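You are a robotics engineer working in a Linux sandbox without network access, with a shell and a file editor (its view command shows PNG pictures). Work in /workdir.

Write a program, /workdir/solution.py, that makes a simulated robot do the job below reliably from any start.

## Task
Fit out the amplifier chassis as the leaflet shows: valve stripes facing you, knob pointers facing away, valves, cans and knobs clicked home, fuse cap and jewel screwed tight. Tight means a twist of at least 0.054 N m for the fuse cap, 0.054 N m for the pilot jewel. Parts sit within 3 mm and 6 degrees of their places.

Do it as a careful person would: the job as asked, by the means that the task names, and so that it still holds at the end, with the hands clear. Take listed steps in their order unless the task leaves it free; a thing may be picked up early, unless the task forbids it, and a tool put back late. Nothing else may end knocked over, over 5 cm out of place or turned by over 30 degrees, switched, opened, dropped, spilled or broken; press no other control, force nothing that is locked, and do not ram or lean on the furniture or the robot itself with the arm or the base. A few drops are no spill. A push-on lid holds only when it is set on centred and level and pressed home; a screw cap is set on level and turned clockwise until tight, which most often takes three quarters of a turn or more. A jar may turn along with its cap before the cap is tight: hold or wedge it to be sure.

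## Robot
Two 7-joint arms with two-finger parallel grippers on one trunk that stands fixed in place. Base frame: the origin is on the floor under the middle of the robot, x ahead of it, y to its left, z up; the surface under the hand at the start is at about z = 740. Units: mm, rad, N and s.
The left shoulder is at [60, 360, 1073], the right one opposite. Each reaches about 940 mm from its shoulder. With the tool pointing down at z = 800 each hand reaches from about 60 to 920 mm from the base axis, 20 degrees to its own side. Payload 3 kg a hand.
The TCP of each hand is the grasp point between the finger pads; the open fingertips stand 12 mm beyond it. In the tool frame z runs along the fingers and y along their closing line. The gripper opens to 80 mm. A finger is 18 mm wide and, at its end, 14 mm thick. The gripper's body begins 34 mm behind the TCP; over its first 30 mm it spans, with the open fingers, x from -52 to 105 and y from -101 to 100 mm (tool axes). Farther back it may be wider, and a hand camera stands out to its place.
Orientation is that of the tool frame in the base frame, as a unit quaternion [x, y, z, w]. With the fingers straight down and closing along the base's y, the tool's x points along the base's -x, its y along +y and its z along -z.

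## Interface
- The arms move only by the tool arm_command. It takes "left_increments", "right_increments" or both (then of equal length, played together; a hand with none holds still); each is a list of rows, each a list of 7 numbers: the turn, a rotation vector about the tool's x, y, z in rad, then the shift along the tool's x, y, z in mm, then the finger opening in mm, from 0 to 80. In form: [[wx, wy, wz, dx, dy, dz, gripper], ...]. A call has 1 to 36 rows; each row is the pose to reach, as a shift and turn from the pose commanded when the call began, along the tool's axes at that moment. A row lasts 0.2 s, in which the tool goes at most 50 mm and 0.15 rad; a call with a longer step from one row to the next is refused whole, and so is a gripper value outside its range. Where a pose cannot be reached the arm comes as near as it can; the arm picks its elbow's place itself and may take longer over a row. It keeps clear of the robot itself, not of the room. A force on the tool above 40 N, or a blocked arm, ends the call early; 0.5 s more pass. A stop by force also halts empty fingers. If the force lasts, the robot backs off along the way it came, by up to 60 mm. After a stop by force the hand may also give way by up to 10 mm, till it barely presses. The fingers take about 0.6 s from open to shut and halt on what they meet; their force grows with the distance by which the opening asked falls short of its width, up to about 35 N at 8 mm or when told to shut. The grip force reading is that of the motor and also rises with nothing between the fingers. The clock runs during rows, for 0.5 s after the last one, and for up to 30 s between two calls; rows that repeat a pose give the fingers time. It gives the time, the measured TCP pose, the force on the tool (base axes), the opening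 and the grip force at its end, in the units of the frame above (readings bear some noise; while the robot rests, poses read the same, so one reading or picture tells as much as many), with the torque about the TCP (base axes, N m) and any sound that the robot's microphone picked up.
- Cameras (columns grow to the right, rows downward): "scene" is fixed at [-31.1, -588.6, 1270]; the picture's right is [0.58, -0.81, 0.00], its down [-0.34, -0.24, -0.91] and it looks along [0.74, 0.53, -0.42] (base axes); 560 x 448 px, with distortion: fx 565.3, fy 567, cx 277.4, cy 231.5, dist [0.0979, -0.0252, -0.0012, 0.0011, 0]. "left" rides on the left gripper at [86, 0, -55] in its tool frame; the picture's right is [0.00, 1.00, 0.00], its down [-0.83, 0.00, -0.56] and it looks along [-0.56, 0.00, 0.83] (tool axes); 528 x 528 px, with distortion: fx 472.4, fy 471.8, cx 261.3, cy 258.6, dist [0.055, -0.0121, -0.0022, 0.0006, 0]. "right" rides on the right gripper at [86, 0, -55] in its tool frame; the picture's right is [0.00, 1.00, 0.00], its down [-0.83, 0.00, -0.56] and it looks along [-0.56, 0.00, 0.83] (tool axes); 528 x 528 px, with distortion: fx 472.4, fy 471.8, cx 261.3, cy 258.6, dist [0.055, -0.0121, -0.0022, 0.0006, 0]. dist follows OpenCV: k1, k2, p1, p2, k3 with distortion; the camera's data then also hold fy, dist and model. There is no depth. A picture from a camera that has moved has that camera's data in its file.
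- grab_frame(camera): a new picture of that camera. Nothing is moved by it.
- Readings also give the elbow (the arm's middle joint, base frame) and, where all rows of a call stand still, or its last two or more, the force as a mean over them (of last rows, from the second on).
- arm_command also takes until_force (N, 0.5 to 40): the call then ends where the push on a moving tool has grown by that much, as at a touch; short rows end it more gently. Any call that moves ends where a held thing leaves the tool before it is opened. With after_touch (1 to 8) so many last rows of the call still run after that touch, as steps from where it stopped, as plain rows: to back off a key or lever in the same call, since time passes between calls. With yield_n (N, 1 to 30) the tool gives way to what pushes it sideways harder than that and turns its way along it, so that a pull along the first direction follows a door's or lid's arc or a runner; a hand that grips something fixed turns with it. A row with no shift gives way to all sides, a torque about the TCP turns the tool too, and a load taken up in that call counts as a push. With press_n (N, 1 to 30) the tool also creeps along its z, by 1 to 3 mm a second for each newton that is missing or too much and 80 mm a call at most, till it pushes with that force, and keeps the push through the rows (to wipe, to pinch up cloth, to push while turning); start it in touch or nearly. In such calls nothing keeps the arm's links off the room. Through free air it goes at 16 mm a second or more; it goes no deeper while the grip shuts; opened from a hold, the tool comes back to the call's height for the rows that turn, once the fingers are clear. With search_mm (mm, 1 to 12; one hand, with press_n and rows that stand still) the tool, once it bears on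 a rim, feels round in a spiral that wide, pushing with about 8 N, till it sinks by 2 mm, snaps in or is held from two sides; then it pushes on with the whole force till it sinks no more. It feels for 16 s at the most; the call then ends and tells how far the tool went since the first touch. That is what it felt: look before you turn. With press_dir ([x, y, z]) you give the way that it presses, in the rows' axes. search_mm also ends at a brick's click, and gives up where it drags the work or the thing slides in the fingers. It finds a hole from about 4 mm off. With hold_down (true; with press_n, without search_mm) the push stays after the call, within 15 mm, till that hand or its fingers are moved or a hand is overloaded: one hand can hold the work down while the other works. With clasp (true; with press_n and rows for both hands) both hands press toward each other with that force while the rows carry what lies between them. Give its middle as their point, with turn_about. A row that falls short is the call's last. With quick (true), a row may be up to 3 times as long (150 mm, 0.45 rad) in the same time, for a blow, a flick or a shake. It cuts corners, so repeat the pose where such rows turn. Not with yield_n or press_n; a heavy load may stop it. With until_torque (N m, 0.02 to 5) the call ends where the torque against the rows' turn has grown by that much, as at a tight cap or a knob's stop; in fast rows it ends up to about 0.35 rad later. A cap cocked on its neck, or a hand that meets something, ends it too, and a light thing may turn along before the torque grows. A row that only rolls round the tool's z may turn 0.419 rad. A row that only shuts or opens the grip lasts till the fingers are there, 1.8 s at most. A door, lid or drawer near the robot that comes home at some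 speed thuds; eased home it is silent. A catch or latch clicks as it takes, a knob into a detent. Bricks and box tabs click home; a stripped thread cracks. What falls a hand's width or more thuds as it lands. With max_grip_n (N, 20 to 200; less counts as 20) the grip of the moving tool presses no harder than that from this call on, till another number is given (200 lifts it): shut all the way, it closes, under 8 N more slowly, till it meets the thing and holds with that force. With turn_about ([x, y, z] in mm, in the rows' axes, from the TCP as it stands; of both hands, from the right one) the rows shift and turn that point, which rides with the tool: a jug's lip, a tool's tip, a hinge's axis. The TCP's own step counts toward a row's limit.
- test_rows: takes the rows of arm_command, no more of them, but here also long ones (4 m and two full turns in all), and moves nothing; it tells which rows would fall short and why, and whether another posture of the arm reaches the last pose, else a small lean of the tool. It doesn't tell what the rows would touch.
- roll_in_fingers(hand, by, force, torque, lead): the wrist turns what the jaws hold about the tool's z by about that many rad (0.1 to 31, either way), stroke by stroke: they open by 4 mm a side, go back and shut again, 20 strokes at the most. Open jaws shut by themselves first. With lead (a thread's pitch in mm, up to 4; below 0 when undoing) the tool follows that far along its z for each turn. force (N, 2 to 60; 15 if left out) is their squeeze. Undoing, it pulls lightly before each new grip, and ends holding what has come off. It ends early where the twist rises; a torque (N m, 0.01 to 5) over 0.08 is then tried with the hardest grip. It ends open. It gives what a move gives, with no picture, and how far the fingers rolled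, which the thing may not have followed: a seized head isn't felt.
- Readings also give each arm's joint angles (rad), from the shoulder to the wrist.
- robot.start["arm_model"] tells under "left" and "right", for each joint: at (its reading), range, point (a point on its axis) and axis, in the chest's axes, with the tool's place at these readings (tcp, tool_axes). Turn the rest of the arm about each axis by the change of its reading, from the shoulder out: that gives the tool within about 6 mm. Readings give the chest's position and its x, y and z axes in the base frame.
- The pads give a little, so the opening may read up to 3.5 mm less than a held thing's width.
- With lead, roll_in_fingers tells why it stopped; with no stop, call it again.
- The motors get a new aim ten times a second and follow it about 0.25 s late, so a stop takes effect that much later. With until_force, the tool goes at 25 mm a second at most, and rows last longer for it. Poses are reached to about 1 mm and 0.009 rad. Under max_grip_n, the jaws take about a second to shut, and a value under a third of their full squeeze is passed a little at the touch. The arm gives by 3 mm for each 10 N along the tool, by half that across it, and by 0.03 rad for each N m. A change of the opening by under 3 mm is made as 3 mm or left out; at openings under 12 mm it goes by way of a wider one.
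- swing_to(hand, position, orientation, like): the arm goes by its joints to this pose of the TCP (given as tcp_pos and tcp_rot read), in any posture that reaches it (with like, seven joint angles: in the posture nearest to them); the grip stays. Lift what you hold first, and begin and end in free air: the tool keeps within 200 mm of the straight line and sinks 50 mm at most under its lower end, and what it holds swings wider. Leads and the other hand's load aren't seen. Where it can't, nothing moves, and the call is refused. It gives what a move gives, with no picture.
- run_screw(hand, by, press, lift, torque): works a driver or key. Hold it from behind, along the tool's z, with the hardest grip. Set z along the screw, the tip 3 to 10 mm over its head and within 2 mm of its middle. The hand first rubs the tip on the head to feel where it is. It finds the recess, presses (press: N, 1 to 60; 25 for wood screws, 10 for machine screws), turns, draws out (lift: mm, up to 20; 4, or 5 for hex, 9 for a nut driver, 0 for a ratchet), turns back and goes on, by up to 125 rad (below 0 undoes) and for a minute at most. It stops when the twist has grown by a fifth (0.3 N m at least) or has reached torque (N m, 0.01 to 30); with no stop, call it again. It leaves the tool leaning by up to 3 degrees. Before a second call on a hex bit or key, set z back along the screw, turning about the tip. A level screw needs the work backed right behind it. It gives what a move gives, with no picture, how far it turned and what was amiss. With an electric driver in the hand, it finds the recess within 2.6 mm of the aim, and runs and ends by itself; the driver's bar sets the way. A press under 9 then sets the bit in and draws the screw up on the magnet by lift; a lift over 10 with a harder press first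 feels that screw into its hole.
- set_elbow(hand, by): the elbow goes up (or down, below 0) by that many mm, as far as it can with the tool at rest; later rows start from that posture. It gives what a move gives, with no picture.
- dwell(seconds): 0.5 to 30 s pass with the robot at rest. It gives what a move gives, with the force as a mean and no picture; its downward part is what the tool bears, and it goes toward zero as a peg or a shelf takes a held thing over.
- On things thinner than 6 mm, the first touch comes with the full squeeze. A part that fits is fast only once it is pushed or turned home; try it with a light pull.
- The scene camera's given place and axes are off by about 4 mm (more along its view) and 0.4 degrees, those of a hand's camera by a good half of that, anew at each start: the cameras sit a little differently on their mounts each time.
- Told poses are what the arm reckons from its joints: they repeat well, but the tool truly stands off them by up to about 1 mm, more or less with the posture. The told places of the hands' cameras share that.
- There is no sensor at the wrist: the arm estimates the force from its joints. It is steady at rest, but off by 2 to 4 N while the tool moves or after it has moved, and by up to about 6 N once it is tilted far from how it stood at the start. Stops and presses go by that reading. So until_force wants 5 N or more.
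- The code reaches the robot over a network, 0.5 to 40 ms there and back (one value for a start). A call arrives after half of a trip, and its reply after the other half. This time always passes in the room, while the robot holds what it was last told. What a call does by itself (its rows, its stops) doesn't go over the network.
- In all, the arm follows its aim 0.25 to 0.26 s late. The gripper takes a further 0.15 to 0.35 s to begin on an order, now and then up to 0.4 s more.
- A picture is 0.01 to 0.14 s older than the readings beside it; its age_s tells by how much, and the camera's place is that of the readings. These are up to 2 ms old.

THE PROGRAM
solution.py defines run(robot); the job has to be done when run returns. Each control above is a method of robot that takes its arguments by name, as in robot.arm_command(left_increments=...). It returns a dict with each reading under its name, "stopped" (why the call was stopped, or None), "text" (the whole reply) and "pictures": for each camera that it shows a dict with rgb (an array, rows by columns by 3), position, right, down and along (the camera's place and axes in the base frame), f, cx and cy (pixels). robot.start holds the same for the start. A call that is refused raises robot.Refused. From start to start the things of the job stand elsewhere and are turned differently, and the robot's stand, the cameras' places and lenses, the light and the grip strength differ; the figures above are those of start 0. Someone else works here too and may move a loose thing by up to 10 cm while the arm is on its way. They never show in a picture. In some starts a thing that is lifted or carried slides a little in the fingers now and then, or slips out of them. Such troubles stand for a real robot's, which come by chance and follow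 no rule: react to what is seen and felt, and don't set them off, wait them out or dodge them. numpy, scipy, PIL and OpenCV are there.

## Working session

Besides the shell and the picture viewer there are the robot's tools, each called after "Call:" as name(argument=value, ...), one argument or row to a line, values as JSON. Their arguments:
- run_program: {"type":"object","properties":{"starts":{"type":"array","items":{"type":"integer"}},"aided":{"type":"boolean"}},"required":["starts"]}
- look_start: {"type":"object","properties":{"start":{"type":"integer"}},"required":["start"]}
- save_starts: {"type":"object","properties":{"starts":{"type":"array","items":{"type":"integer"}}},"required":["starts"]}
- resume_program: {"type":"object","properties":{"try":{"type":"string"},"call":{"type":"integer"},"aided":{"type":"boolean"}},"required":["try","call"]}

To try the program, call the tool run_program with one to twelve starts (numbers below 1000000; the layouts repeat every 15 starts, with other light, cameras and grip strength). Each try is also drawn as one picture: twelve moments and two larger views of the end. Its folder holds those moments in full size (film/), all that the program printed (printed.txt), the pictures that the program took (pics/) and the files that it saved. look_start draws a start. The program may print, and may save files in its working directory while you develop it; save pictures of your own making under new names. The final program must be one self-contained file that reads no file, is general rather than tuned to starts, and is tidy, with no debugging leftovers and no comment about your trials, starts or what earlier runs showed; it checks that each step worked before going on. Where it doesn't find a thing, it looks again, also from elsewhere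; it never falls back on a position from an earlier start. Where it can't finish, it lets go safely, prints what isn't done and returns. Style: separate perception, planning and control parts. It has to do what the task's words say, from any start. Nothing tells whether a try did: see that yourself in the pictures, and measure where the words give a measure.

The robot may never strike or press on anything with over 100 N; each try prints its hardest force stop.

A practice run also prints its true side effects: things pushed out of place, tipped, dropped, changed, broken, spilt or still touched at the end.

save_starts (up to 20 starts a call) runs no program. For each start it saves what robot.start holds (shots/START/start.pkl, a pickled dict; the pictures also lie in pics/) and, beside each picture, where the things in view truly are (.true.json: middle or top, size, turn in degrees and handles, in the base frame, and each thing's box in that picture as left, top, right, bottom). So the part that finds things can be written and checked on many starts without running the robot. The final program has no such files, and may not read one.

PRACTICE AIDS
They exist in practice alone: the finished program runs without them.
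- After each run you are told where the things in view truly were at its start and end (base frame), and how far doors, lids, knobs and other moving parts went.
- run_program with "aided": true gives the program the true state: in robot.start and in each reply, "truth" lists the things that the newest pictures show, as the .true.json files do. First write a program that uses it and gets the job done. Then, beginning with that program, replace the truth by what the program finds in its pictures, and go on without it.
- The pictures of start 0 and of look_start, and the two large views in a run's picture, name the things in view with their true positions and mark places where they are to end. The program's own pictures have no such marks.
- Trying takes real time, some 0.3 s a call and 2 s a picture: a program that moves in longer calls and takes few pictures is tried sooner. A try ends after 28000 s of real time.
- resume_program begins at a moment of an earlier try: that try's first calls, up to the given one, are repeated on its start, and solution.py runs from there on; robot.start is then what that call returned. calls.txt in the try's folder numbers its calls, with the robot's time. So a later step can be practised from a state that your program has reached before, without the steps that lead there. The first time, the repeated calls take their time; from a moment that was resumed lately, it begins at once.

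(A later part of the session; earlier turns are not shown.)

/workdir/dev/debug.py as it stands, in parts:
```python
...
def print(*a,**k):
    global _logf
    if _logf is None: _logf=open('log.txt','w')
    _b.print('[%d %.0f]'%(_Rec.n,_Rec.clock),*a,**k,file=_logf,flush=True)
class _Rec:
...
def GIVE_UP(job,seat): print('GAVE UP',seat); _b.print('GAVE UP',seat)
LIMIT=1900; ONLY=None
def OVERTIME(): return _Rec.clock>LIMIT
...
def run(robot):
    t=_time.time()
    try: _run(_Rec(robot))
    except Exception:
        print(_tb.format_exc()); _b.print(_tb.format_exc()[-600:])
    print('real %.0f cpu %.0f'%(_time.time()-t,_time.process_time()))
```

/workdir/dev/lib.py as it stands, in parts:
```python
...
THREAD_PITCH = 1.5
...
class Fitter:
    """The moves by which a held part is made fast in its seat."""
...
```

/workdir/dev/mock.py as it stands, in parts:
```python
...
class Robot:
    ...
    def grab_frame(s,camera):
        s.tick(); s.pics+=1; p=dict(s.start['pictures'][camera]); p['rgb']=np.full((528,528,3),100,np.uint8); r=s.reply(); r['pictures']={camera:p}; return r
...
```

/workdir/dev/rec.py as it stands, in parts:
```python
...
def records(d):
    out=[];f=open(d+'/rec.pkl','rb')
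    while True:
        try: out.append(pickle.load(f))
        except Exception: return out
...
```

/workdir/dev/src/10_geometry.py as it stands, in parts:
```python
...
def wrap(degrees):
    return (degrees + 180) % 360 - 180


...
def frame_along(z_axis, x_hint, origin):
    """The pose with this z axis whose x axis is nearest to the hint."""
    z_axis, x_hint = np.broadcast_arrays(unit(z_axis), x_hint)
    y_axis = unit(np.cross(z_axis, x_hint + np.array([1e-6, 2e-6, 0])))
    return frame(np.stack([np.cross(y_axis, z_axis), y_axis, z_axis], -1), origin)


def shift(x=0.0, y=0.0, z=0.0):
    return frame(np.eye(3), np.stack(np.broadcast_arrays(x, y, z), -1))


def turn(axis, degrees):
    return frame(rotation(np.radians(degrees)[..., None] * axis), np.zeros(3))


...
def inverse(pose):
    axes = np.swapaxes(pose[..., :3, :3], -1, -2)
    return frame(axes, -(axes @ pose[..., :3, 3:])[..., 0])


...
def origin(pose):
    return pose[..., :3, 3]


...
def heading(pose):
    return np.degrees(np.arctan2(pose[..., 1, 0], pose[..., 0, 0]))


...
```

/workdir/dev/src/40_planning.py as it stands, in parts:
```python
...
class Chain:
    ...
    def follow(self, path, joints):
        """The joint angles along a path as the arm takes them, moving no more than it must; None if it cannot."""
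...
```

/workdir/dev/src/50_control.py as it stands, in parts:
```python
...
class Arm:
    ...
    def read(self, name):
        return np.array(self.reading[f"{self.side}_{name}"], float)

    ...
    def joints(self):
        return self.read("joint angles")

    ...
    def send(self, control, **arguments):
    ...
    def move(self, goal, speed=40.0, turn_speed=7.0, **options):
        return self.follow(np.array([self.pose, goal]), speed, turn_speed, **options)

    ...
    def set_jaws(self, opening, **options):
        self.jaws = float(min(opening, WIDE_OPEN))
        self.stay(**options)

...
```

```bash
cd /workdir/dev/src; cat 40_planning.py; cat ../lg.sh ../sl.sh ../rv.py ../state.py ../calls.py
```

```text
# =============================================================================
# Planning: the arms
# =============================================================================

class Chain:
    """Kinematics of one arm.  Poses are planned for the posture in which the elbow is highest."""

    MARGIN = np.array([0.15, 0.10, 0.15, 0.05, 0.15, 0.15, 0.10])
    STRAIGHT_ELBOW = 0.7
    SWIVEL = 2          # the joint that is at zero when the elbow is highest

    def __init__(self, model, chest):
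        self.home, self.range = np.array(model["at"], float), np.array(model["range"], float).T
        self.low, self.high = self.range + [self.MARGIN, -self.MARGIN]
        self.low[3] = self.STRAIGHT_ELBOW
        self.points = apply(chest, np.array(model["point"], float))
        self.axes = unit(np.array(model["axis"], float) @ chest[:3, :3].T)
        self.twists = np.zeros((7, 4, 4))
        self.twists[:, :3, :3], self.twists[:, :3, 3] = np.cross(np.eye(3), self.axes[:, None]), np.cross(self.points, self.axes)
        self.tool = chest @ frame(rotation(rotation_vector(np.array(model["tool_axes"], float).T)), model["tcp"])

    def forward(self, joints):
        """Tool poses, and a point on and the direction of each joint axis, for rows of joint angles."""
        angles = (joints - self.home)[..., None, None]
        carried = np.eye(4) + np.sin(angles) * self.twists + (1 - np.cos(angles)) * (self.twists @ self.twists)
        for i in range(1, 7):
            carried[:, i] = carried[:, i - 1] @ carried[:, i]
        points, axes = (np.einsum("njik,jk->nji", carried[..., :3, :3], vectors) for vectors in (self.points, self.axes))
        return carried[:, 6] @ self.tool, points + origin(carried), axes

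    def step(self, joints, goals, free):
        """The least move of the free joints towards tool poses, and how far off those are (rad, or 300 mm)."""
        tools, points, axes = self.forward(joints)
        error = np.c_[(origin(goals) - origin(tools)) / 300, rotation_vector(goals @ inverse(tools))]
        jacobian = np.concatenate([np.cross(axes, origin(tools)[:, None] - points) / 300, axes], 2) * free[..., None]
        normal = np.einsum("nji,njk->nik", jacobian, jacobian) + 1e-3 * np.eye(6)
        move = (jacobian @ np.linalg.solve(normal, error[..., None]))[..., 0]
        return move / np.maximum(abs(move).max(1, keepdims=True) / 0.5, 1), length(error)

    def solve(self, goals, seed, steps=18, rewind=True):
        """Joint angles for tool poses, and which of them are in reach.

        With rewind the wrist may be unwound by a whole turn to stay in its range."""
        free = np.arange(7) != self.SWIVEL
        joints = np.broadcast_to(seed * free, (len(goals), 7)).copy()
        for _ in range(steps):
            move, error = self.step(joints, goals, free)
            joints += move
            joints[:, :6] = np.clip(joints[:, :6], self.low[:6], self.high[:6])
        if rewind:
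            middle = (self.low[6] + self.high[6]) / 2
            joints[:, 6] = middle + np.radians(wrap(np.degrees(joints[:, 6] - middle)))
        return joints, (error < 0.003) & (joints[:, 6] > self.low[6]) & (joints[:, 6] < self.high[6])

    def follow(self, path, joints):
        """The joint angles along a path as the arm takes them, moving no more than it must; None if it cannot."""
        along, free = [joints[None]], np.ones((1, 7), bool)
        for pose in path[1:, None]:
            joints = along[-1]
            for _ in range(3):
                move, error = self.step(joints, pose, free)
                joints = np.clip(joints + move, *self.range + [[0.03], [-0.03]])
                free = np.all(abs(joints - self.range) > 0.035, 0, keepdims=True) | (move * (joints - self.range.mean(0)) < 0)
            if error > 0.03:
                return None
            along.append(joints)
        return np.concatenate(along)

    def strain(self, joints):
        """A cost that grows as joints come near their limits."""
        return np.sum(((2 * joints - self.low - self.high) / (self.high - self.low)) ** 8, -1)

    def links(self, joints):
        """Centres of spheres of LINK_RADIUS that cover the arm from the wrist to the elbow."""
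        points = self.forward(joints)[1]
        fractions = np.linspace(0, 1, 6)[:, None]
        return points[:, None, 5] + fractions * (points[:, None, 3] - points[:, None, 5])


LINK_RADIUS, UPPER_ARM_RADIUS = 68.0, 105.0


@cache
def finger_points(opening):
    return bunched(np.concatenate([solid.surface(5 if solid.half[0] < 9.5 else 9) for solid in fingers(opening)]))


def hand_points(opening):
    return np.r_[HAND_POINTS, finger_points(round(opening))]


def travel_paths(chain, start, joints, goal, goal_joints):
    """Ways from start to goal, the shortest first, each as closely spaced poses."""
    direct = max(abs(goal_joints - joints).max() / 0.08, gap(start, goal)[0] / 15, 1)
    fractions = np.linspace(0, 1, int(np.ceil(direct)) + 1)
    swung = chain.forward(joints + fractions[:, None] * (goal_joints - joints))[0]
    swung = swung @ blend(inverse(swung[0]) @ start, inverse(swung[-1]) @ goal, fractions)
    straight = frame(swung[:, :3, :3], origin(blend(start, goal, fractions)))
    yield from (straight, swung)
    top = max(origin(start)[2], origin(goal)[2])
    for rise, back in ((0, 0), (40, 0), (90, 0), (40, 70), (150, 0), (100, 120), (220, 60)):
        for middle in (straight, swung):
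            raised = shift(-back, 0, np.maximum(top + rise - origin(middle)[:, 2], 0)) @ middle
            up = blend(start, raised[0], np.linspace(0, 1, int(gap(start, raised[0])[0] / 15) + 2)[:-1])
            down = blend(raised[-1], goal, np.linspace(0, 1, int(gap(goal, raised[-1])[0] / 15) + 2)[1:])
            yield np.r_[up, raised, down]


def paced(path, speed, turn_speed):
    """The poses of a path after its first, respaced to one for each row of a command (speeds are per row)."""
    distances, angles = gap(path[:-1], path[1:])
    clock = np.r_[0, np.cumsum(np.maximum(np.maximum(distances / speed, angles / turn_speed), 1e-6))]
    ticks = np.linspace(0, clock[-1], int(np.ceil(clock[-1])) + 1)[1:]
    index = np.clip(np.searchsorted(clock, ticks) - 1, 0, len(path) - 2)
    return blend(path[index], path[index + 1], (ticks - clock[index]) / np.diff(clock)[index])


def plan_looks(arm, target, distance, tilt, azimuth, roll, obstacles):
    """Tool poses whose camera looks at a target, about as wished, and what each falls short of the wish.

    The camera leans from the vertical towards the azimuth; its roll is free if None."""
    farther, steeper, aside, rolled = grid((1, 1.25, 1.6), (0, -12, -25, 10), (0, -25, 25, -55, 55), np.arange(-180, 180, 45))
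    lean = turn(Z, azimuth + aside) @ turn(Y, tilt + steeper) @ turn(Z, (roll or 0) + rolled - azimuth - aside)
    cameras = shift(*target) @ lean @ shift(z=distance * farther) @ frame_along(-Z, Y, np.zeros(3))
    cost = 4 * (farther - 1) + abs(steeper) / 12 + abs(aside) / 25 + (roll is not None) * abs(rolled) / 30
    screens = [solid for solid in obstacles if isinstance(solid, Solid) and solid.distance(np.array([target]))[0] > 0]
    for point in target + circle(10, np.array([0, 120, 240])):
        cost += 2 * np.any([solid.blocks(point, origin(cameras)) for solid in screens], 0)
    tools = cameras @ inverse(arm.mount)
    clear = clearance(tools, moving_points(arm), obstacles, 25) > 20
    return tools[clear], cost[clear]


def grasp_poses(stations, pitches, rolls):
    """Tool poses in a part's frame, the pads closing across its axis at the given heights.

    At pitch 0 the fingers come from the top, at 90 from the side with the camera towards the
    bottom.  At roll 0 the camera (or the whole hand, when pitched) is on the side of the mark."""
    return shift(z=stations) @ turn(Z, rolls) @ turn(Y, pitches) @ FLIP @ shift(z=-PAD_MIDDLE)


def hand_solids(tool, opening):
    return [solid.at(tool) for solid in HAND_BODY + fingers(opening)]


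def link_solids(chain, joints):
    """The forearm and the upper arm."""
    shoulder, elbow, wrist = chain.forward(joints[None])[1][0, [1, 3, 5]]
    return [Solid(frame_along(elbow - end, X, (end + elbow) / 2), (radius, radius, length(elbow - end) / 2 + 55), True)
            for end, radius in ((wrist, LINK_RADIUS), (shoulder, UPPER_ARM_RADIUS))]


def arm_solids(arm):
    """What an arm takes up as it stands, with the part that it holds."""
    load = arm.part.solids(arm.pose @ arm.part.grip) if arm.part else []
    return hand_solids(arm.pose, arm.opening) + link_solids(arm.chain, arm.joints) + load


def moving_points(arm):
    """Points of a hand and of the part that it holds, in the tool frame."""
    if arm.part is None:
        return hand_points(arm.jaws)
    return np.r_[hand_points(arm.part.kind.width), apply(arm.part.grip, arm.part.kind.points)]


def postures(arm, goals, obstacles, *onward):
    """Joint angles for tool poses, and their cost, which is higher near poses that have failed before.

    It is infinite if a link would touch, or if the goal or the onward poses that go with it are out of reach."""
    joints, reached = arm.chain.solve(goals, arm.joints)
    if not reached.all():
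        second, found = arm.chain.solve(goals[~reached], arm.chain.home)
        joints[~reached], reached[~reached] = second, found
    for poses in onward:
        reached &= arm.chain.solve(poses, joints, 6, rewind=False)[1]
    reached &= cloud_clearance(arm.chain.links(joints), obstacles, LINK_RADIUS + 20) > LINK_RADIUS + 5
    cost = arm.chain.strain(joints) + 0.25 * abs(joints - arm.joints).max(1)
    for failed in arm.failed:
        distances, angles = gap(failed, goals)
        cost += 4 * np.exp(-(distances / 70) ** 2 - (angles / 20) ** 2)
    return joints, np.where(reached, cost, np.inf)


def plan_travel(arm, goal, goal_joints, obstacles):
    """A path to the goal that keeps clear of the obstacles, if possible well clear, and the room along it; or None."""
    points, narrow = moving_points(arm), None
    ends = clearance(np.array([arm.pose, goal]), points, obstacles)[:, None] - 1.5
    for path in travel_paths(arm.chain, arm.pose, arm.joints, goal, goal_joints) if ends[1] > -2.5 else ():
        room, from_ends = clearance(path, points, obstacles), np.array([gap(end, path)[0] for end in (arm.pose, goal)])
        wide, passable = (np.all(room > np.minimum(most, (ends + slope * from_ends).min(0))) for most, slope in ((12, 0.15), (5, 0.02)))
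        if not (wide or passable and not narrow):
            continue
        joints = arm.chain.follow(path, arm.joints)
        if joints is None or abs(joints[-1] - goal_joints)[4:].max() > 1.7:
            continue
        links = cloud_clearance(arm.chain.links(joints), obstacles, LINK_RADIUS + 1)
        if links.min() > min(LINK_RADIUS - 5, links[0] - 3):
            if wide:
                return path, room
            narrow = path, room
    return narrow


def meeting_poses(holder, guest, visit):
    """Poses for a part at which its holder and the visiting hand both point inwards and down."""
    ways = {holder.side: axis(inverse(holder.part.grip)), guest.side: axis(visit)}
    across = unit(ways["right"] - ways["left"])
    opposed = angle_between(ways["right"], ways["left"]) > 150
    upright = frame_along(across, X if opposed else ways["right"] + ways["left"], np.zeros(3))
    level = frame_along(Y, -Z, np.zeros(3)) @ inverse(upright)
    pitches = np.arange(0, 360, 60) if opposed else (0, 30, 60)
    x, y, z, yaw, lean, pitch = grid([-110], [-40], (110, 160, 230), (-25, 0, 25), (-25, 0, 25), pitches)
    y = y + 0.5 * origin(holder.base)[1] + 40
    middle = (origin(visit) * Z + origin(inverse(holder.part.grip)) * Z) / 2
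    poses = shift(x, y, z) @ turn(Z, yaw) @ turn(X, lean) @ turn(Y, -pitch) @ level @ shift(*-middle)
    return poses, z / 100 + (abs(yaw) + abs(lean)) / 100


def plan_meetings(holder, guest, visit, standoff, opening, obstacles):
    """Tool poses for both hands, the best pair first, from which the guest can visit the held part."""
    poses, cost = meeting_poses(holder, guest, visit)
    poses = np.r_[poses, [holder.pose @ holder.part.grip]]
    cost = np.r_[cost, origin(poses[-1])[2] / 100 - 1.5]
    holds, visits = poses @ inverse(holder.part.grip), poses @ visit
    hold_joints, hold_cost = postures(holder, holds, obstacles, holds @ shift(z=-standoff))
    visit_joints, visit_cost = postures(guest, visits, obstacles, visits @ shift(z=-standoff))
    cost = cost + hold_cost + 1.2 * visit_cost
    for i in np.argsort(cost)[:np.isfinite(cost).sum()]:
        links = guest.chain.links(visit_joints[i:i + 1])
        if (clearance(holds[i] @ shift(z=[0, -standoff]), moving_points(holder), obstacles).min() > 15
                and clearance(visits[i] @ shift(z=[0, -standoff]), hand_points(opening), obstacles).min() > 15
                and cloud_clearance(links, link_solids(holder.chain, hold_joints[i]), 200)[0] > LINK_RADIUS + 15):
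            yield holds[i], visits[i] @ shift(z=-standoff)

# log lines of a run between two call numbers: bash lg.sh 012_start103 100 120 [all]
awk -v lo=$2 -v hi=$3 '{n=substr($1,2)+0} n>=lo && n<=hi' /workdir/runs/$1/log.txt | { if [ -z "$4" ]; then grep -v "   mine"; else cat; fi; } | uniq -f2 | sed 's/np.float64//g' | cut -c1-170 | head -${5:-60}
# short log of a run: bash sl.sh 012_start103
grep -v "grip \|track\|descent\|take \|pressing\|guest s\|visits\|touch\|pressed 0\|stroke\|heard: snap'\]$\|   mine" /workdir/runs/$1/log.txt | cut -c1-190 | sed 's/np.float64//g'
from ds import *
import json,functools
class Shot:
    def __init__(s,d,meta,pic,truth): s.__dict__.update(meta); s.dir=d; s.pic=pic; s.truth=truth or []
    def view(s):
        p=dict(s.pic); p['rgb']=cv2.imread(s.file)[:,:,::-1].copy()
        hands=[f.at(s.tool) for f in fingers(s.opening)]+hand_solids(*s.other)
        return View(p,s.tool,s.mount,hands,CHASSIS,s.mat_tone)
    def true(s,name,near):
        T=[t for t in s.truth if t['name']==name]
        if not T: return None
        t=dict(min(T,key=lambda t:length(apply(s.base,np.array(t['centre'],float))-near))); t['c']=apply(s.base,np.array(t['centre'],float))
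        C=[c for c in s.truth if c['name']=='amplifier chassis']
        if C: t['cc']=apply(turn(Z,heading(s.base)),np.array(t['centre'])-C[0]['centre'])+[-2,0,6]
        return t
@functools.cache
def run_shots(d):
    d=d if d.startswith('/') else '/workdir/runs/'+d; out={}; last=None
    files=[f for f in sorted(glob.glob(d+'/pics/*.png'),key=lambda f:int(os.path.basename(f).split('_')[0])) if not os.path.basename(f).startswith('000_')]
    for name,kw,r in records(d):
        if name=='grab_frame': last=r
        if name=='view': out[r['n']]=Shot(d,r,last['pictures'][r['side']],last.get('truth')); out[r['n']].file=files[len(out)-1]; assert r['side'] in out[r['n']].file
    return out
def draw(v,kind,pose,size=528,col=(0,255,0),mark=True):
    im=(255*(np.clip(v.rgb,0,255)/255)**0.75).astype(np.uint8).copy()
    if pose is not None:
        P=apply(pose,contour(kind,apply(inverse(pose),v.eye))[0])
        for u in v.project(P)[v.shows(P)]: cv2.circle(im,(int(u[0]+.5),int(u[1]+.5)),1,col,-1)
        if mark:
            u=v.project(apply(pose,np.array([17,0,12.]) if kind.family=='valve' else np.array([13,0,18.]))); cv2.circle(im,(int(u[0]),int(u[1])),4,(255,0,255),1)
    return cv2.resize(im,(size,size),interpolation=cv2.INTER_AREA)
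def label(im,t): cv2.putText(im,str(t),(4,14),0,0.45,(255,255,0),1); return im
if __name__=='__main__':
    import sys
    size=int(sys.argv[1]); cols=int(sys.argv[2]); ims=[]
    for a in sys.argv[3:]:
        if 'start' in a: S=run_shots(a); continue
        s=S[int(a)]; v=s.view(); k=p=None
        if s.held: k=KN[s.held[0][1]]; p=s.held[0][3]@s.held[0][2]
        ims.append(label(draw(v,k,p,size),f'{a} {s.side}'))
    save('/workdir/tmp/m.png',tile(ims,cols))
from rv import *
import types
def state(run,n):
    """arms and scene as at the last view at or before call n"""
    R=records('/workdir/runs/'+run); r=types.SimpleNamespace(start=R[0][2]); b=Bench(r); S=run_shots(run); k=0; last=None
    for name,kw,d in R[1:]:
        if 'refused' in d: continue
        k+=1
        if name=='arm_command':
            last=d
            for a in b.arms:
                if a.side+'_increments' in kw: a.jaws=kw[a.side+'_increments'][-1][6]
        if k==n: break
    s=S[max(m for m in S if m<=n)]
    for a in b.arms:
        own=S[max(m for m in S if m<=max(n,60) and S[m].side==a.side)]
        a.reading=last; a.reckon_from(inverse(own.base)); a.mount=own.mount; a.mat_tone=own.mat_tone
        for side,name,grip,pose in s.held:
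            if side==a.side: a.part=Part(KN[name],a.pose@grip,grip,True)
    b.scene=Scene(); b.scene.loose=[Part(KN[k],p) for k,p in s.loose]; b.scene.fitted={SEATS[i]:Part(SEATS[i].kind,SEATS[i].pose) for i in s.fitted}
    return b
def oname(s):
    if isinstance(s,Footprint): return 'clut%d'%(s.top-TABLE_LEVEL)
    for n,l in (('table',[TABLE]),('mat',[MAT]),('leaf',[LEAFLET]),('chas',CHASSIS),('ring',STANDS),('fit',FITTINGS),('beyond',Scene.BEYOND)):
        if any(s is x for x in l): return n
    return 'solid%s'%origin(s.pose).round().tolist()
from rec import *
import sys
from scipy.spatial.transform import Rotation
R=[r for r in records('/workdir/runs/'+sys.argv[1]) if 'refused' not in r[2]]
for a in sys.argv[2:]:
  lo,hi=map(int,a.split('-'))
  for n in range(lo,hi+1):
    name,kw,r=R[n]
    if name!='arm_command': print(n,name); continue
    side='left' if 'left_increments' in kw else 'right'; rows=kw[side+'_increments']
    print(n,'%.1f'%r['clock'],side[0],len(rows),np.round(rows[-1],2).tolist(),{k:v for k,v in kw.items() if 'incr' not in k and k!='press_dir'},'->',r[side+'_tcp_pos'],'F',r[side+'_force'],'T',r[side+'_wrist_torque'],'op',r[side+'_opening'],(r['stopped'] or '')[:25],[l for l in r['text'].split('\n') if l.startswith(('heard','the '))] or '')
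  print()
```

```bash
cd /workdir/dev; cat rec.py; python3 - <<'E'
from rec import *
import glob,os
for d in sorted(glob.glob('/workdir/runs/00[2-9]*')+glob.glob('/workdir/runs/010*')):
    if not os.path.exists(d+'/rec.pkl'): continue
    try: R=records(d)
    except Exception as e: print(d,e); continue
    for n,(name,kw,r) in enumerate(R):
        if name=='roll_in_fingers':
            print(d,n,kw,[l for l in r.get('text',str(r)).split('\n') if not l.startswith(('left_','right_','chest','left j','right j'))], R[n-1][2].get('clock'))
E
grep -l roll /workdir/runs/*/calls.txt; grep "stroke" /workdir/runs/012_start10[25]/log.txt | cut -c1-120
```

```text
import pickle,glob,cv2,numpy as np,os,re
np.set_printoptions(precision=2,suppress=True,linewidth=200)
def records(d):
    out=[];f=open(d+'/rec.pkl','rb')
    while True:
        try: out.append(pickle.load(f))
        except Exception: return out
def shots(d,load=True):
    """every grabbed picture: dict(pic, cam, reading, truth, file)"""
    files=[f for f in sorted(glob.glob(d+'/pics/*.png'),key=lambda f:int(os.path.basename(f).split('_')[0])) if not os.path.basename(f).startswith('000_')]
    out=[];last=None;n=0
    for name,kw,r in records(d):
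        if 'refused' in r: continue
        if name!='start': n+=1
        if name=='grab_frame':
            c=kw['camera']; f=files[len(out)]; assert c in f,(f,c)
            p=dict(r['pictures'][c])
            if load: p['rgb']=cv2.imread(f)[:,:,::-1].copy()
            out.append(dict(pic=p,cam=c,reading=last,truth=r.get('truth'),file=f,n=n))
        elif 'clock' in r: last=r
    return out
def tcp(r,side):
    from scipy.spatial.transform import Rotation
    T=np.eye(4);T[:3,:3]=Rotation.from_quat(r[side+'_tcp_rot']).as_matrix();T[:3,3]=r[side+'_tcp_pos'];return T
def told(p):
    R=np.c_[p['right'],p['down'],p['along']];u,_,v=np.linalg.svd(R);T=np.eye(4);T[:3,:3]=u@v;T[:3,3]=p['position'];return T
def save(f,rgb): cv2.imwrite(f,np.ascontiguousarray(np.clip(rgb,0,255).astype(np.uint8)[:,:,::-1]))
def tile(ims,cols):
    H=max(i.shape[0] for i in ims);W=max(i.shape[1] for i in ims)
    ims=[cv2.copyMakeBorder(np.clip(i,0,255).astype(np.uint8),0,H-i.shape[0],0,W-i.shape[1],0) for i in ims]
    while len(ims)%cols: ims.append(np.zeros_like(ims[0]))
    return np.vstack([np.hstack(ims[i:i+cols]) for i in range(0,len(ims),cols)])
/workdir/runs/005_start0/calls.txt
/workdir/runs/005_start15/calls.txt
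/workdir/runs/005_start30/calls.txt
/workdir/runs/005_start45/calls.txt
/workdir/runs/005_start60/calls.txt
/workdir/runs/005_start75/calls.txt
/workdir/runs/006_start42/calls.txt
/workdir/runs/006_start57/calls.txt
/workdir/runs/006_start72/calls.txt
/workdir/runs/006_start87/calls.txt
/workdir/runs/012_start102/log.txt:[606 1244] stroke 60 twist 0.000 19.0 [-0.1  0.9  0.9] ['heard: snap']
/workdir/runs/012_start102/log.txt:[610 1251] stroke 120 twist -0.010 20.2 [0.3 0.6 0.9] ['heard: snap']
/workdir/runs/012_start102/log.txt:[614 1260] stroke 180 twist 0.000 20.2 [-0.6  0.   1. ] ['heard: snap']
/workdir/runs/012_start102/log.txt:[618 1269] stroke 240 twist 0.000 19.0 [0.5 0.2 1.2] ['heard: snap']
/workdir/runs/012_start102/log.txt:[622 1278] stroke 300 twist 0.030 20.2 [-0.4 -0.2 -0.6] ['heard: snap']
/workdir/runs/012_start102/log.txt:[626 1286] stroke 360 twist -0.040 20.2 [0.1 0.2 0.6] ['heard: snap']
/workdir/runs/012_start102/log.txt:[630 1295] stroke 420 twist -0.060 19.0 [ 1.2 -0.7  0.2] ['heard: snap']
/workdir/runs/012_start102/log.txt:[634 1305] stroke 480 twist 0.030 20.2 [0.6 0.4 0.4] ['heard: snap']
/workdir/runs/012_start102/log.txt:[638 1313] stroke 540 twist -0.020 20.2 [1.  0.8 0.8] ['heard: snap']
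/workdir/runs/012_start102/log.txt:[642 1322] stroke 600 twist 0.050 19.0 [-1.2  0.7 -0.1] ['heard: snap']
/workdir/runs/012_start102/log.txt:[646 1331] stroke 660 twist 0.000 20.2 [-0.6  0.   0.1] ['heard: snap']
/workdir/runs/012_start102/log.txt:[650 1340] stroke 720 twist 0.090 20.2 [-0.4  0.   0.2] ['heard: snap']
/workdir/runs/012_start102/log.txt:[654 1349] stroke 780 twist 0.130 20.2 [-0.3  0.8  1. ] ['heard: snap']
/workdir/runs/012_start102/log.txt:[703 1430] stroke 30 twist -0.010 20.2 [-0.  -0.8  1.1] ['heard: snap']
/workdir/runs/012_start102/log.txt:[707 1438] stroke 60 twist 0.000 20.3 [-1.1  0.5  0.2] ['heard: snap']
/workdir/runs/012_start102/log.txt:[711 1445] stroke 90 twist -0.090 19.7 [-0.1 -0.8 -0.9] ['heard: snap']
/workdir/runs/012_start102/log.txt:[715 1454] stroke 120 twist -0.080 20.2 [-0.3 -0.2  0.7] ['heard: snap']
/workdir/runs/012_start102/log.txt:[719 1460] stroke 150 twist -0.030 20.3 [-0.5  1.2 -0.3] ['heard: snap']
/workdir/runs/012_start102/log.txt:[723 1467] stroke 180 twist -0.010 19.7 [-0.2  1.1 -0.2] ['heard: snap']
/workdir/runs/012_start102/log.txt:[727 1474] stroke 210 twist -0.020 20.0 [-0.  -1.  -0.1] ['heard: snap']
/workdir/runs/012_start102/log.txt:[731 1480] stroke 240 twist -0.030 20.3 [-0.5  0.7  0.1] ['heard: snap']
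/workdir/runs/012_start102/log.txt:[735 1489] stroke 270 twist 0.000 19.7 [-0.3 -1.1  0.6] ['heard: snap']
/workdir/runs/012_start102/log.txt:[739 1495] stroke 300 twist -0.010 20.0 [0.4 0.9 0.5] ['heard: snap']
/workdir/runs/012_start102/log.txt:[743 1504] stroke 330 twist -0.010 20.3 [-0.9 -0.4  0.5] ['heard: snap']
/workdir/runs/012_start102/log.txt:[747 1510] stroke 360 twist -0.020 19.7 [-0.2 -1.  -1. ] ['heard: snap']
/workdir/runs/012_start102/log.txt:[751 1518] stroke 390 twist 0.010 20.0 [-0.4 -0.3 -0.1] ['heard: snap']
/workdir/runs/012_start102/log.txt:[755 1524] stroke 420 twist -0.050 20.3 [-1.4  0.9  0.3] ['heard: snap']
/workdir/runs/012_start102/log.txt:[759 1531] stroke 450 twist -0.020 19.7 [0.1 1.  0.2] ['heard: snap']
/workdir/runs/012_start102/log.txt:[763 1539] stroke 480 twist 0.030 20.2 [0.  0.5 0.1] ['heard: snap']
/workdir/runs/012_start102/log.txt:[767 1545] stroke 510 twist 0.020 20.3 [-0.8 -0.2 -0.3] ['heard: snap']
/workdir/runs/012_start102/log.txt:[771 1552] stroke 540 twist 0.000 19.7 [ 0.2 -0.4  0.5] ['heard: snap']
/workdir/runs/012_start102/log.txt:[775 1559] stroke 570 twist -0.040 19.9 [-0.  -0.7 -0.5] ['heard: snap']
/workdir/runs/012_start102/log.txt:[779 1565] stroke 600 twist 0.010 20.3 [-0.6  0.6  0.4] ['heard: snap']
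/workdir/runs/012_start102/log.txt:[783 1572] stroke 630 twist -0.050 20.0 [-0.3 -1.3 -1.2] ['heard: snap']
/workdir/runs/012_start102/log.txt:[787 1580] stroke 660 twist -0.010 19.9 [-0.2 -0.9  0.1] ['heard: snap']
/workdir/runs/012_start102/log.txt:[791 1586] stroke 690 twist -0.020 20.3 [ 0.9 -0.1  1.7] ['heard: snap']
/workdir/runs/012_start102/log.txt:[795 1592] stroke 720 twist 0.060 19.7 [-2.3 -1.1 -0.2] ['heard: snap']
/workdir/runs/012_start102/log.txt:[799 1599] stroke 750 twist 0.090 19.7 [-0.4  0.9  0. ] ['heard: snap']
/workdir/runs/012_start102/log.txt:[803 1606] stroke 780 twist 0.060 19.7 [ 0.3  0.5 -0.7] ['heard: snap']
/workdir/runs/012_start102/log.txt:[807 1613] stroke 810 twist 0.060 19.7 [ 0.1 -0.  -0.9] ['heard: snap']
/workdir/runs/012_start102/log.txt:[811 1620] stroke 840 twist 0.050 19.7 [ 0.7  0.3 -0.8] ['heard: snap']
/workdir/runs/012_start102/log.txt:[815 1627] stroke 870 twist 0.080 19.7 [ 0.2 -0.5  0.8] ['heard: snap']
/workdir/runs/012_start102/log.txt:[819 1634] stroke 900 twist 0.070 19.7 [-0.8 -0.4  0.3] ['heard: snap']
/workdir/runs/012_start102/log.txt:[823 1640] stroke 930 twist 0.090 19.7 [-0.3  0.   0.4] ['heard: snap']
/workdir/runs/012_start102/log.txt:[827 1646] stroke 960 twist 0.080 19.7 [-0.4  1.1 -0.2] ['heard: snap']
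/workdir/runs/012_start102/log.txt:[831 1653] stroke 990 twist 0.110 19.7 [-0.9 -0.4 -0.6] ['heard: snap']
/workdir/runs/012_start102/log.txt:[835 1660] stroke 1020 twist 0.130 19.7 [-0.3 -0.9 -0.1] ['heard: snap']
/workdir/runs/012_start105/log.txt:[514 1219] stroke 90 twist -0.010 18.5 [ 0.5  1.1 -0.2] ['heard: snap']
/workdir/runs/012_start105/log.txt:[518 1229] stroke 180 twist 0.000 18.5 [ 2.7 -0.3 -0.6] ['heard: snap']
/workdir/runs/012_start105/log.txt:[522 1239] stroke 270 twist -0.020 18.5 [ 1.3  0.1 -0.5] ['heard: snap']
/workdir/runs/012_start105/log.txt:[526 1250] stroke 360 twist -0.110 18.5 [ 0.7  1.4 -0.2] ['heard: snap']
/workdir/runs/012_start105/log.txt:[530 1260] stroke 450 twist -0.020 18.5 [2.3 0.3 0.3] ['heard: snap']
/workdir/runs/012_start105/log.txt:[534 1270] stroke 540 twist 0.070 18.5 [ 1.5  0.1 -0.6] ['heard: snap']
/workdir/runs/012_start105/log.txt:[538 1280] stroke 630 twist 0.030 18.5 [ 2.1  0.7 -1.5] ['heard: snap']
/workdir/runs/012_start105/log.txt:[542 1291] stroke 720 twist 0.040 18.5 [ 2.2 -1.8 -0.9] ['heard: snap']
/workdir/runs/012_start105/log.txt:[546 1302] stroke 810 twist 0.110 18.5 [ 1.5  0.5 -0.1] ['heard: snap']
/workdir/runs/012_start105/log.txt:[550 1312] stroke 900 twist 0.000 18.5 [ 2.9 -0.1  0.6] ['heard: snap']
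/workdir/runs/012_start105/log.txt:[554 1323] stroke 990 twist -0.010 18.5 [2.  1.7 0.2] ['heard: snap']
/workdir/runs/012_start105/log.txt:[558 1333] stroke 1080 twist 0.030 18.5 [ 0.   1.5 -0.7] ['heard: snap']
/workdir/runs/012_start105/log.txt:[562 1342] stroke 1170 twist 0.120 18.5 [ 1.   1.6 -0.6] ['heard: snap']
/workdir/runs/012_start105/log.txt:[566 1353] stroke 1260 twist 0.060 18.5 [ 1.4 -0.5  0.7] ['heard: snap']
/workdir/runs/012_start105/log.txt:[594 1404] stroke 30 twist 0.010 19.9 [ 0.5 -0.1 -0.8] ['heard: snap']
/workdir/runs/012_start105/log.txt:[598 1411] stroke 60 twist -0.010 20.3 [ 1.9 -0.1 -0.2] ['heard: snap']
/workdir/runs/012_start105/log.txt:[602 1417] stroke 90 twist 0.010 19.9 [ 0.7  0.3 -1.4] ['heard: snap']
/workdir/runs/012_start105/log.txt:[606 1424] stroke 120 twist -0.010 19.9 [ 3.1 -0.6  1.5] ['heard: snap']
/workdir/runs/012_start105/log.txt:[610 1431] stroke 150 twist 0.090 20.3 [ 1.8 -0.5  0.2] ['heard: snap']
/workdir/runs/012_start105/log.txt:[614 1437] stroke 180 twist -0.030 19.9 [ 2.2  1.1 -0.7] ['heard: snap']
/workdir/runs/012_start105/log.txt:[618 1444] stroke 210 twist 0.050 19.6 [ 1.4 -1.2 -1.5] ['heard: snap']
/workdir/runs/012_start105/log.txt:[622 1450] stroke 240 twist 0.010 20.3 [ 1.1 -1.  -2.6] ['heard: snap']
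/workdir/runs/012_start105/log.txt:[626 1457] stroke 270 twist -0.080 19.9 [ 0.3  1.  -2.3] ['heard: snap']
/workdir/runs/012_start105/log.txt:[630 1464] stroke 300 twist 0.030 19.6 [ 2.1 -0.7 -2.1] ['heard: snap']
/workdir/runs/012_start105/log.txt:[634 1470] stroke 330 twist 0.040 20.3 [ 1.7 -0.1  0.1] ['heard: snap']
/workdir/runs/012_start105/log.txt:[638 1477] stroke 360 twist -0.160 19.9 [ 2.6 -0.9 -0.5] ['heard: snap']
/workdir/runs/012_start105/log.txt:[642 1483] stroke 390 twist 0.040 19.6 [ 2.7  1.3 -1.4] ['heard: snap']
/workdir/runs/012_start105/log.txt:[646 1489] stroke 420 twist -0.070 20.3 [ 2.4 -0.2 -0.6] ['heard: snap']
/workdir/runs/012_start105/log.txt:[650 1496] stroke 450 twist -0.010 19.9 [ 2.4 -0.8 -0.8] ['heard: snap']
/workdir/runs/012_start105/log.txt:[654 1502] stroke 480 twist 0.100 19.9 [ 3.   1.7 -1.4] ['heard: snap']
/workdir/runs/012_start105/log.txt:[658 1508] stroke 510 twist -0.090 20.3 [ 2.8  1.3 -1.7] ['heard: snap']
/workdir/runs/012_start105/log.txt:[662 1514] stroke 540 twist 0.010 19.9 [1.8 0.2 1. ] ['heard: snap']
/workdir/runs/012_start105/log.txt:[666 1521] stroke 570 twist -0.010 19.6 [ 1.8 -0.4 -1.2] ['heard: snap']
/workdir/runs/012_start105/log.txt:[670 1528] stroke 600 twist -0.090 20.3 [ 1.   1.8 -1.7] ['heard: snap']
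/workdir/runs/012_start105/log.txt:[674 1534] stroke 630 twist 0.120 19.9 [ 2.7  1.3 -2. ] ['heard: snap']
/workdir/runs/012_start105/log.txt:[678 1541] stroke 660 twist -0.130 19.6 [ 0.6  0.5 -1.1] ['heard: snap']
/workdir/runs/012_start105/log.txt:[682 1548] stroke 690 twist -0.060 20.3 [1.7 0.7 0.6] ['heard: snap']
/workdir/runs/012_start105/log.txt:[686 1554] stroke 720 twist -0.040 19.9 [ 1.4  0.5 -0.9] ['heard: snap']
/workdir/runs/012_start105/log.txt:[690 1560] stroke 750 twist 0.040 19.9 [ 2.5  1.4 -0.9] ['heard: snap']
/workdir/runs/012_start105/log.txt:[694 1567] stroke 780 twist 0.120 19.9 [ 0.4  1.6 -1.6] ['heard: snap']
/workdir/runs/012_start105/log.txt:[698 1572] stroke 810 twist 0.110 19.9 [ 1.2  2.3 -2.9] ['heard: snap']
```

```bash
cd /workdir; grep -h "roll" runs/005_start*/calls.txt runs/006_start*/calls.txt | cut -c1-260 | head -20; grep -h -i "roll\|twist" runs/005_start*/log.txt runs/006_start*/log.txt runs/005_start*/printed.txt 2>/dev/null| cut -c1-330 | head -20; ls runs/012_start102; grep -i -h "turn\|tight\|twist" runs/012_start102/*.json runs/012_start102/*.md 2>/dev/null | head
```

```text
66 120.4 s roll_in_fingers
66 72.6 s roll_in_fingers
66 74.2 s roll_in_fingers
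66 138.1 s roll_in_fingers
66 122.8 s roll_in_fingers
66 120.3 s roll_in_fingers
15 14.8 s roll_in_fingers
17 16.9 s roll_in_fingers
19 18.9 s roll_in_fingers
49 71.4 s roll_in_fingers
51 111.4 s roll_in_fingers
53 166.4 s roll_in_fingers
15 30.5 s roll_in_fingers
17 49.3 s roll_in_fingers
19 67.5 s roll_in_fingers
49 114.5 s roll_in_fingers
51 133.8 s roll_in_fingers
53 152.2 s roll_in_fingers
15 31.0 s roll_in_fingers
17 49.5 s roll_in_fingers
roll right real 67.6 sim 49.4 pos [ 577.7 -125.2  833.9] err [-0.4 -0.2 -1.7] [-0.21 -0.13 31.35] F [1.6, -0.4, -0.1] T [0.21, 0.22, 0.08] op 30.0 0.0 ['stops so far: 1, the hardest at 40 N', 'fingers rolled: 12.008', 'strokes: 6']
roll right real 2.3 sim 2.0 pos [ 578.4 -125.1  832.4] err [0. 0. 0.] [0. 0. 0.] F [1.2, 0.3, -0.2] T [-0.05, 0.1, -0.01] op 0.0 25.4 ['stops so far: 2, the hardest at 40 N', 'fingers rolled: 0.0', 'strokes: 0', 'stopped: the jaws are shut, and hold nothing']
roll right real 3.1 sim 2.1 pos [ 578.3 -125.2  832.4] err [0. 0. 0.] [0. 0. 0.] F [-0.1, 0.8, 2.0] T [-0.04, -0.09, 0.05] op 0.0 26.1 ['stops so far: 1, the hardest at 40 N', 'fingers rolled: 0.0', 'strokes: 0', 'stopped: the jaws are shut, and hold nothing']
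roll right real 93.7 sim 66.7 pos [ 577.8 -124.9  832.9] err [-0.2  0.  -3. ] [-0.12  0.12 32.63] F [0.1, -1.4, 1.2] T [0.01, 0.1, 0.02] op 28.3 0.1 ['stops so far: 1, the hardest at 40 N', 'fingers rolled: 12.008', 'strokes: 10']
roll right real 57.4 sim 50.6 pos [ 577.5 -125.6  841.4] err [-0.5 -0.8  5.6] [ -0.28   0.1  -49.29] F [-0.4, -0.2, 0.4] T [0.07, 0.12, 0.2] op 0.0 30.3 ['fingers rolled: 10.489', 'strokes: 5', 'stopped: the grip shut on nothing']
roll right real 63.8 sim 48.8 pos [ 576.9 -125.5  834.4] err [-2.  -0.1 -1.9] [-0.08 -0.46 31.93] F [-1.0, 1.6, 0.3] T [-0.2, -0.07, -0.05] op 27.4 0.0 ['stops so far: 1, the hardest at 40 N', 'fingers rolled: 12.008', 'strokes: 6']
roll hand yaw 42.7 z 832.2 Tz 0.02 F [-0.1, -0.4, 0.9] None ['fingers rolled: 0.0', 'strokes: 0', 'stopped: the jaws are shut, and hold nothing']
roll hand yaw 42.7 z 832.2 Tz 0.0 F [0.1, -0.3, 0.7] None ['fingers rolled: 0.0', 'strokes: 0', 'stopped: the jaws are shut, and hold nothing']
roll hand yaw 42.7 z 832.2 Tz 0.0 F [0.1, -0.3, 0.7] None ['fingers rolled: 0.0', 'strokes: 0', 'stopped: the jaws are shut, and hold nothing']
roll hand yaw 31.4 z 842.9 Tz 0.06 F [1.4, -0.4, 0.1] (830.0, -114.0) ['fingers rolled: 3.997', 'strokes: 4']
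roll hand yaw -142.1 z 845.6 Tz -0.1 F [0.8, 1.2, -0.4] (829.0, 93.0) ['fingers rolled: 2.496', 'strokes: 5', 'stopped: the arm has no room for the strokes']
roll hand yaw -141.6 z 848.3 Tz -0.07 F [1.0, 0.4, 0.2] (829.0, -18.0) ['fingers rolled: 2.862', 'strokes: 5', 'stopped: the arm has no room for the strokes']
roll hand yaw 31.4 z 824.9 Tz 0.01 F [0.9, 0.6, -0.3] (820.0, 121.0) ['fingers rolled: 3.997', 'strokes: 3']
roll hand yaw -16.4 z 823.8 Tz 0.11 F [0.0, -0.3, 1.7] (819.0, -108.0) ['fingers rolled: 3.997', 'strokes: 3']
roll hand yaw -64.8 z 822.9 Tz 0.07 F [1.3, 0.0, 1.1] (818.0, 25.0) ['fingers rolled: 3.997', 'strokes: 3']
roll hand yaw 31.8 z 845.9 Tz 0.06 F [0.3, 0.4, 0.6] (831.0, -141.0) ['fingers rolled: 3.997', 'strokes: 3']
roll hand yaw -16.6 z 846.6 Tz 0.01 F [0.4, 0.0, 1.0] (830.0, -11.0) ['fingers rolled: 3.997', 'strokes: 3']
roll hand yaw -64.7 z 846.2 Tz 0.03 F [-0.3, 0.5, 0.1] (829.0, 120.0) ['fingers rolled: 3.997', 'strokes: 3']
roll hand yaw 31.8 z 823.8 Tz -0.05 F [1.0, 0.2, -1.2] (820.0, 121.0) ['fingers rolled: 3.997', 'strokes: 3']
roll hand yaw -16.2 z 823.0 Tz 0.07 F [-0.4, 0.3, -1.6] (819.0, -107.0) ['fingers rolled: 3.997', 'strokes: 3']
calls.txt
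film
film.png
log.txt
pics
printed.txt
rec.pkl
solution.py
```

```bash
cd /workdir/dev; cat build.py; cat > exp4.py <<'E'

# ---- screw experiment
ONLY=[9,10,11]; LIMIT=1100
def _yaw(self,arm,seat):
    r=arm.robot.grab_frame(camera=arm.side); T=[t for t in r.get('truth') or [] if t['name']==seat.kind.name]
    arm.robot._r  # noqa
    return [(t['yaw'],t['centre'][2]) for t in T]
def _roll(self,arm,seat,about,tag,**kw):
    h0=heading(arm.pose); z0=origin(arm.pose); t0=_Rec.clock; j0=arm.joints[6]
    arm.send(arm.robot.roll_in_fingers,hand=arm.side,**kw)
    print('ROLL',tag,kw,'dyaw %.1f'%wrap(heading(arm.pose)-h0),'dpos',origin(arm.pose)-z0,'J7 %.2f->%.2f'%(j0,arm.joints[6]),'op',arm.opening,'t %.1f'%(_Rec.clock-t0),'stopped',arm.reading['stopped'],[k for k in arm.reading if not k.startswith(('left','right'))])
    arm.jaws=seat.kind.width+8
def screw_home(self, arm, seat, stroke):
    about = frame_along(Z, X, origin(arm.pose @ arm.part.grip))
    start, angles = inverse(about) @ arm.pose, np.linspace(0, -stroke, stroke // 6 + 1)
    total=0; tested=False; stops=0
    while total<840 and stops<12:
        sunk = np.minimum((total - angles) / 360, 2) * THREAD_PITCH
        h0=heading(arm.pose)
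        if not tested and total>=240:
            tested=True
            _roll(self,arm,seat,about,'free',by=0.35,lead=1.5,torque=0.08,force=20)
            total+=20
        else:
            ok=arm.follow(about @ turn(Z, angles) @ shift(z=-sunk) @ start, turn_speed=7.5, max_grip_n=200, until_torque=0.12)
            d=-wrap(heading(arm.pose)-h0); total+=d if ok else max(d,10); stops+=not ok
            print('stroke total %.0f'%total,'went %.0f'%d,'ok',ok,arm.reading['stopped'],arm.read('wrist_torque')[2],'F',arm.read('finger_force'))
            if total>600:
                T=[]
                for k in range(3): arm.send(arm.robot.dwell,seconds=0.5); T.append(float(arm.read('wrist_torque')[2]))
                print('   dwell',T)
            arm.set_jaws(seat.kind.width + 8)
        arm.move(about @ shift(z=-min(total/360,2)*THREAD_PITCH) @ start, turn_speed=7.5)
        arm.set_jaws(0)
    for tq in (0.08,0.1):
        _roll(self,arm,seat,about,'tight',by=0.35,lead=1.5,torque=tq,force=20)
        arm.move(about @ shift(z=-2*THREAD_PITCH) @ start, turn_speed=7.5)
        if tq==0.08: arm.set_jaws(0)
Fitter.screw_home=screw_home
import resource
_run2=run
def run(robot):
    _run2(robot); print('peak MB',resource.getrusage(resource.RUSAGE_SELF).ru_maxrss//1024)
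E
```

```text
import sys,glob
# build.py [final | extra files...]  -> solution.py ; always writes dev/lib.py (importable)
src=''.join(open(f).read() for f in sorted(glob.glob('/workdir/dev/src/*.py')))
open('/workdir/dev/lib.py','w').write(src)
a=sys.argv[1:]
if a==['lib']: sys.exit()
if a==['final']: src=''.join(l for l in src.splitlines(True) if not l.rstrip().endswith('#D'))
else:
    src+=''.join('\n'+open(f).read() for f in a)+open('/workdir/dev/debug.py').read()
open('/workdir/solution.py','w').write(src.rstrip()+'\n')
compile(src,'s','exec'); print(len(src.splitlines()),'lines')
```

```bash
cd /workdir/dev; python3 - <<'E'
s=open('build.py').read()
s=s.replace("src+=''.join('\\n'+open(f).read() for f in a)+open('/workdir/dev/debug.py').read()","src+=open('/workdir/dev/debug.py').read()+''.join('\\n'+open(f).read() for f in a)")
open('build.py','w').write(s)
s=open('debug.py').read()
s=s.replace("LIMIT=1900","LIMIT=2800").replace("print('real %.0f cpu %.0f'%(_time.time()-t,_time.process_time()))","import resource; print('real %.0f cpu %.0f peak MB %d'%(_time.time()-t,_time.process_time(),resource.getrusage(resource.RUSAGE_SELF).ru_maxrss//1024))")
open('debug.py','w').write(s)
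s=open('exp4.py').read()
s=s[:s.index('import resource')]
open('exp4.py','w').write(s)
E
python3 build.py exp4.py
```

```text
2551 lines
```

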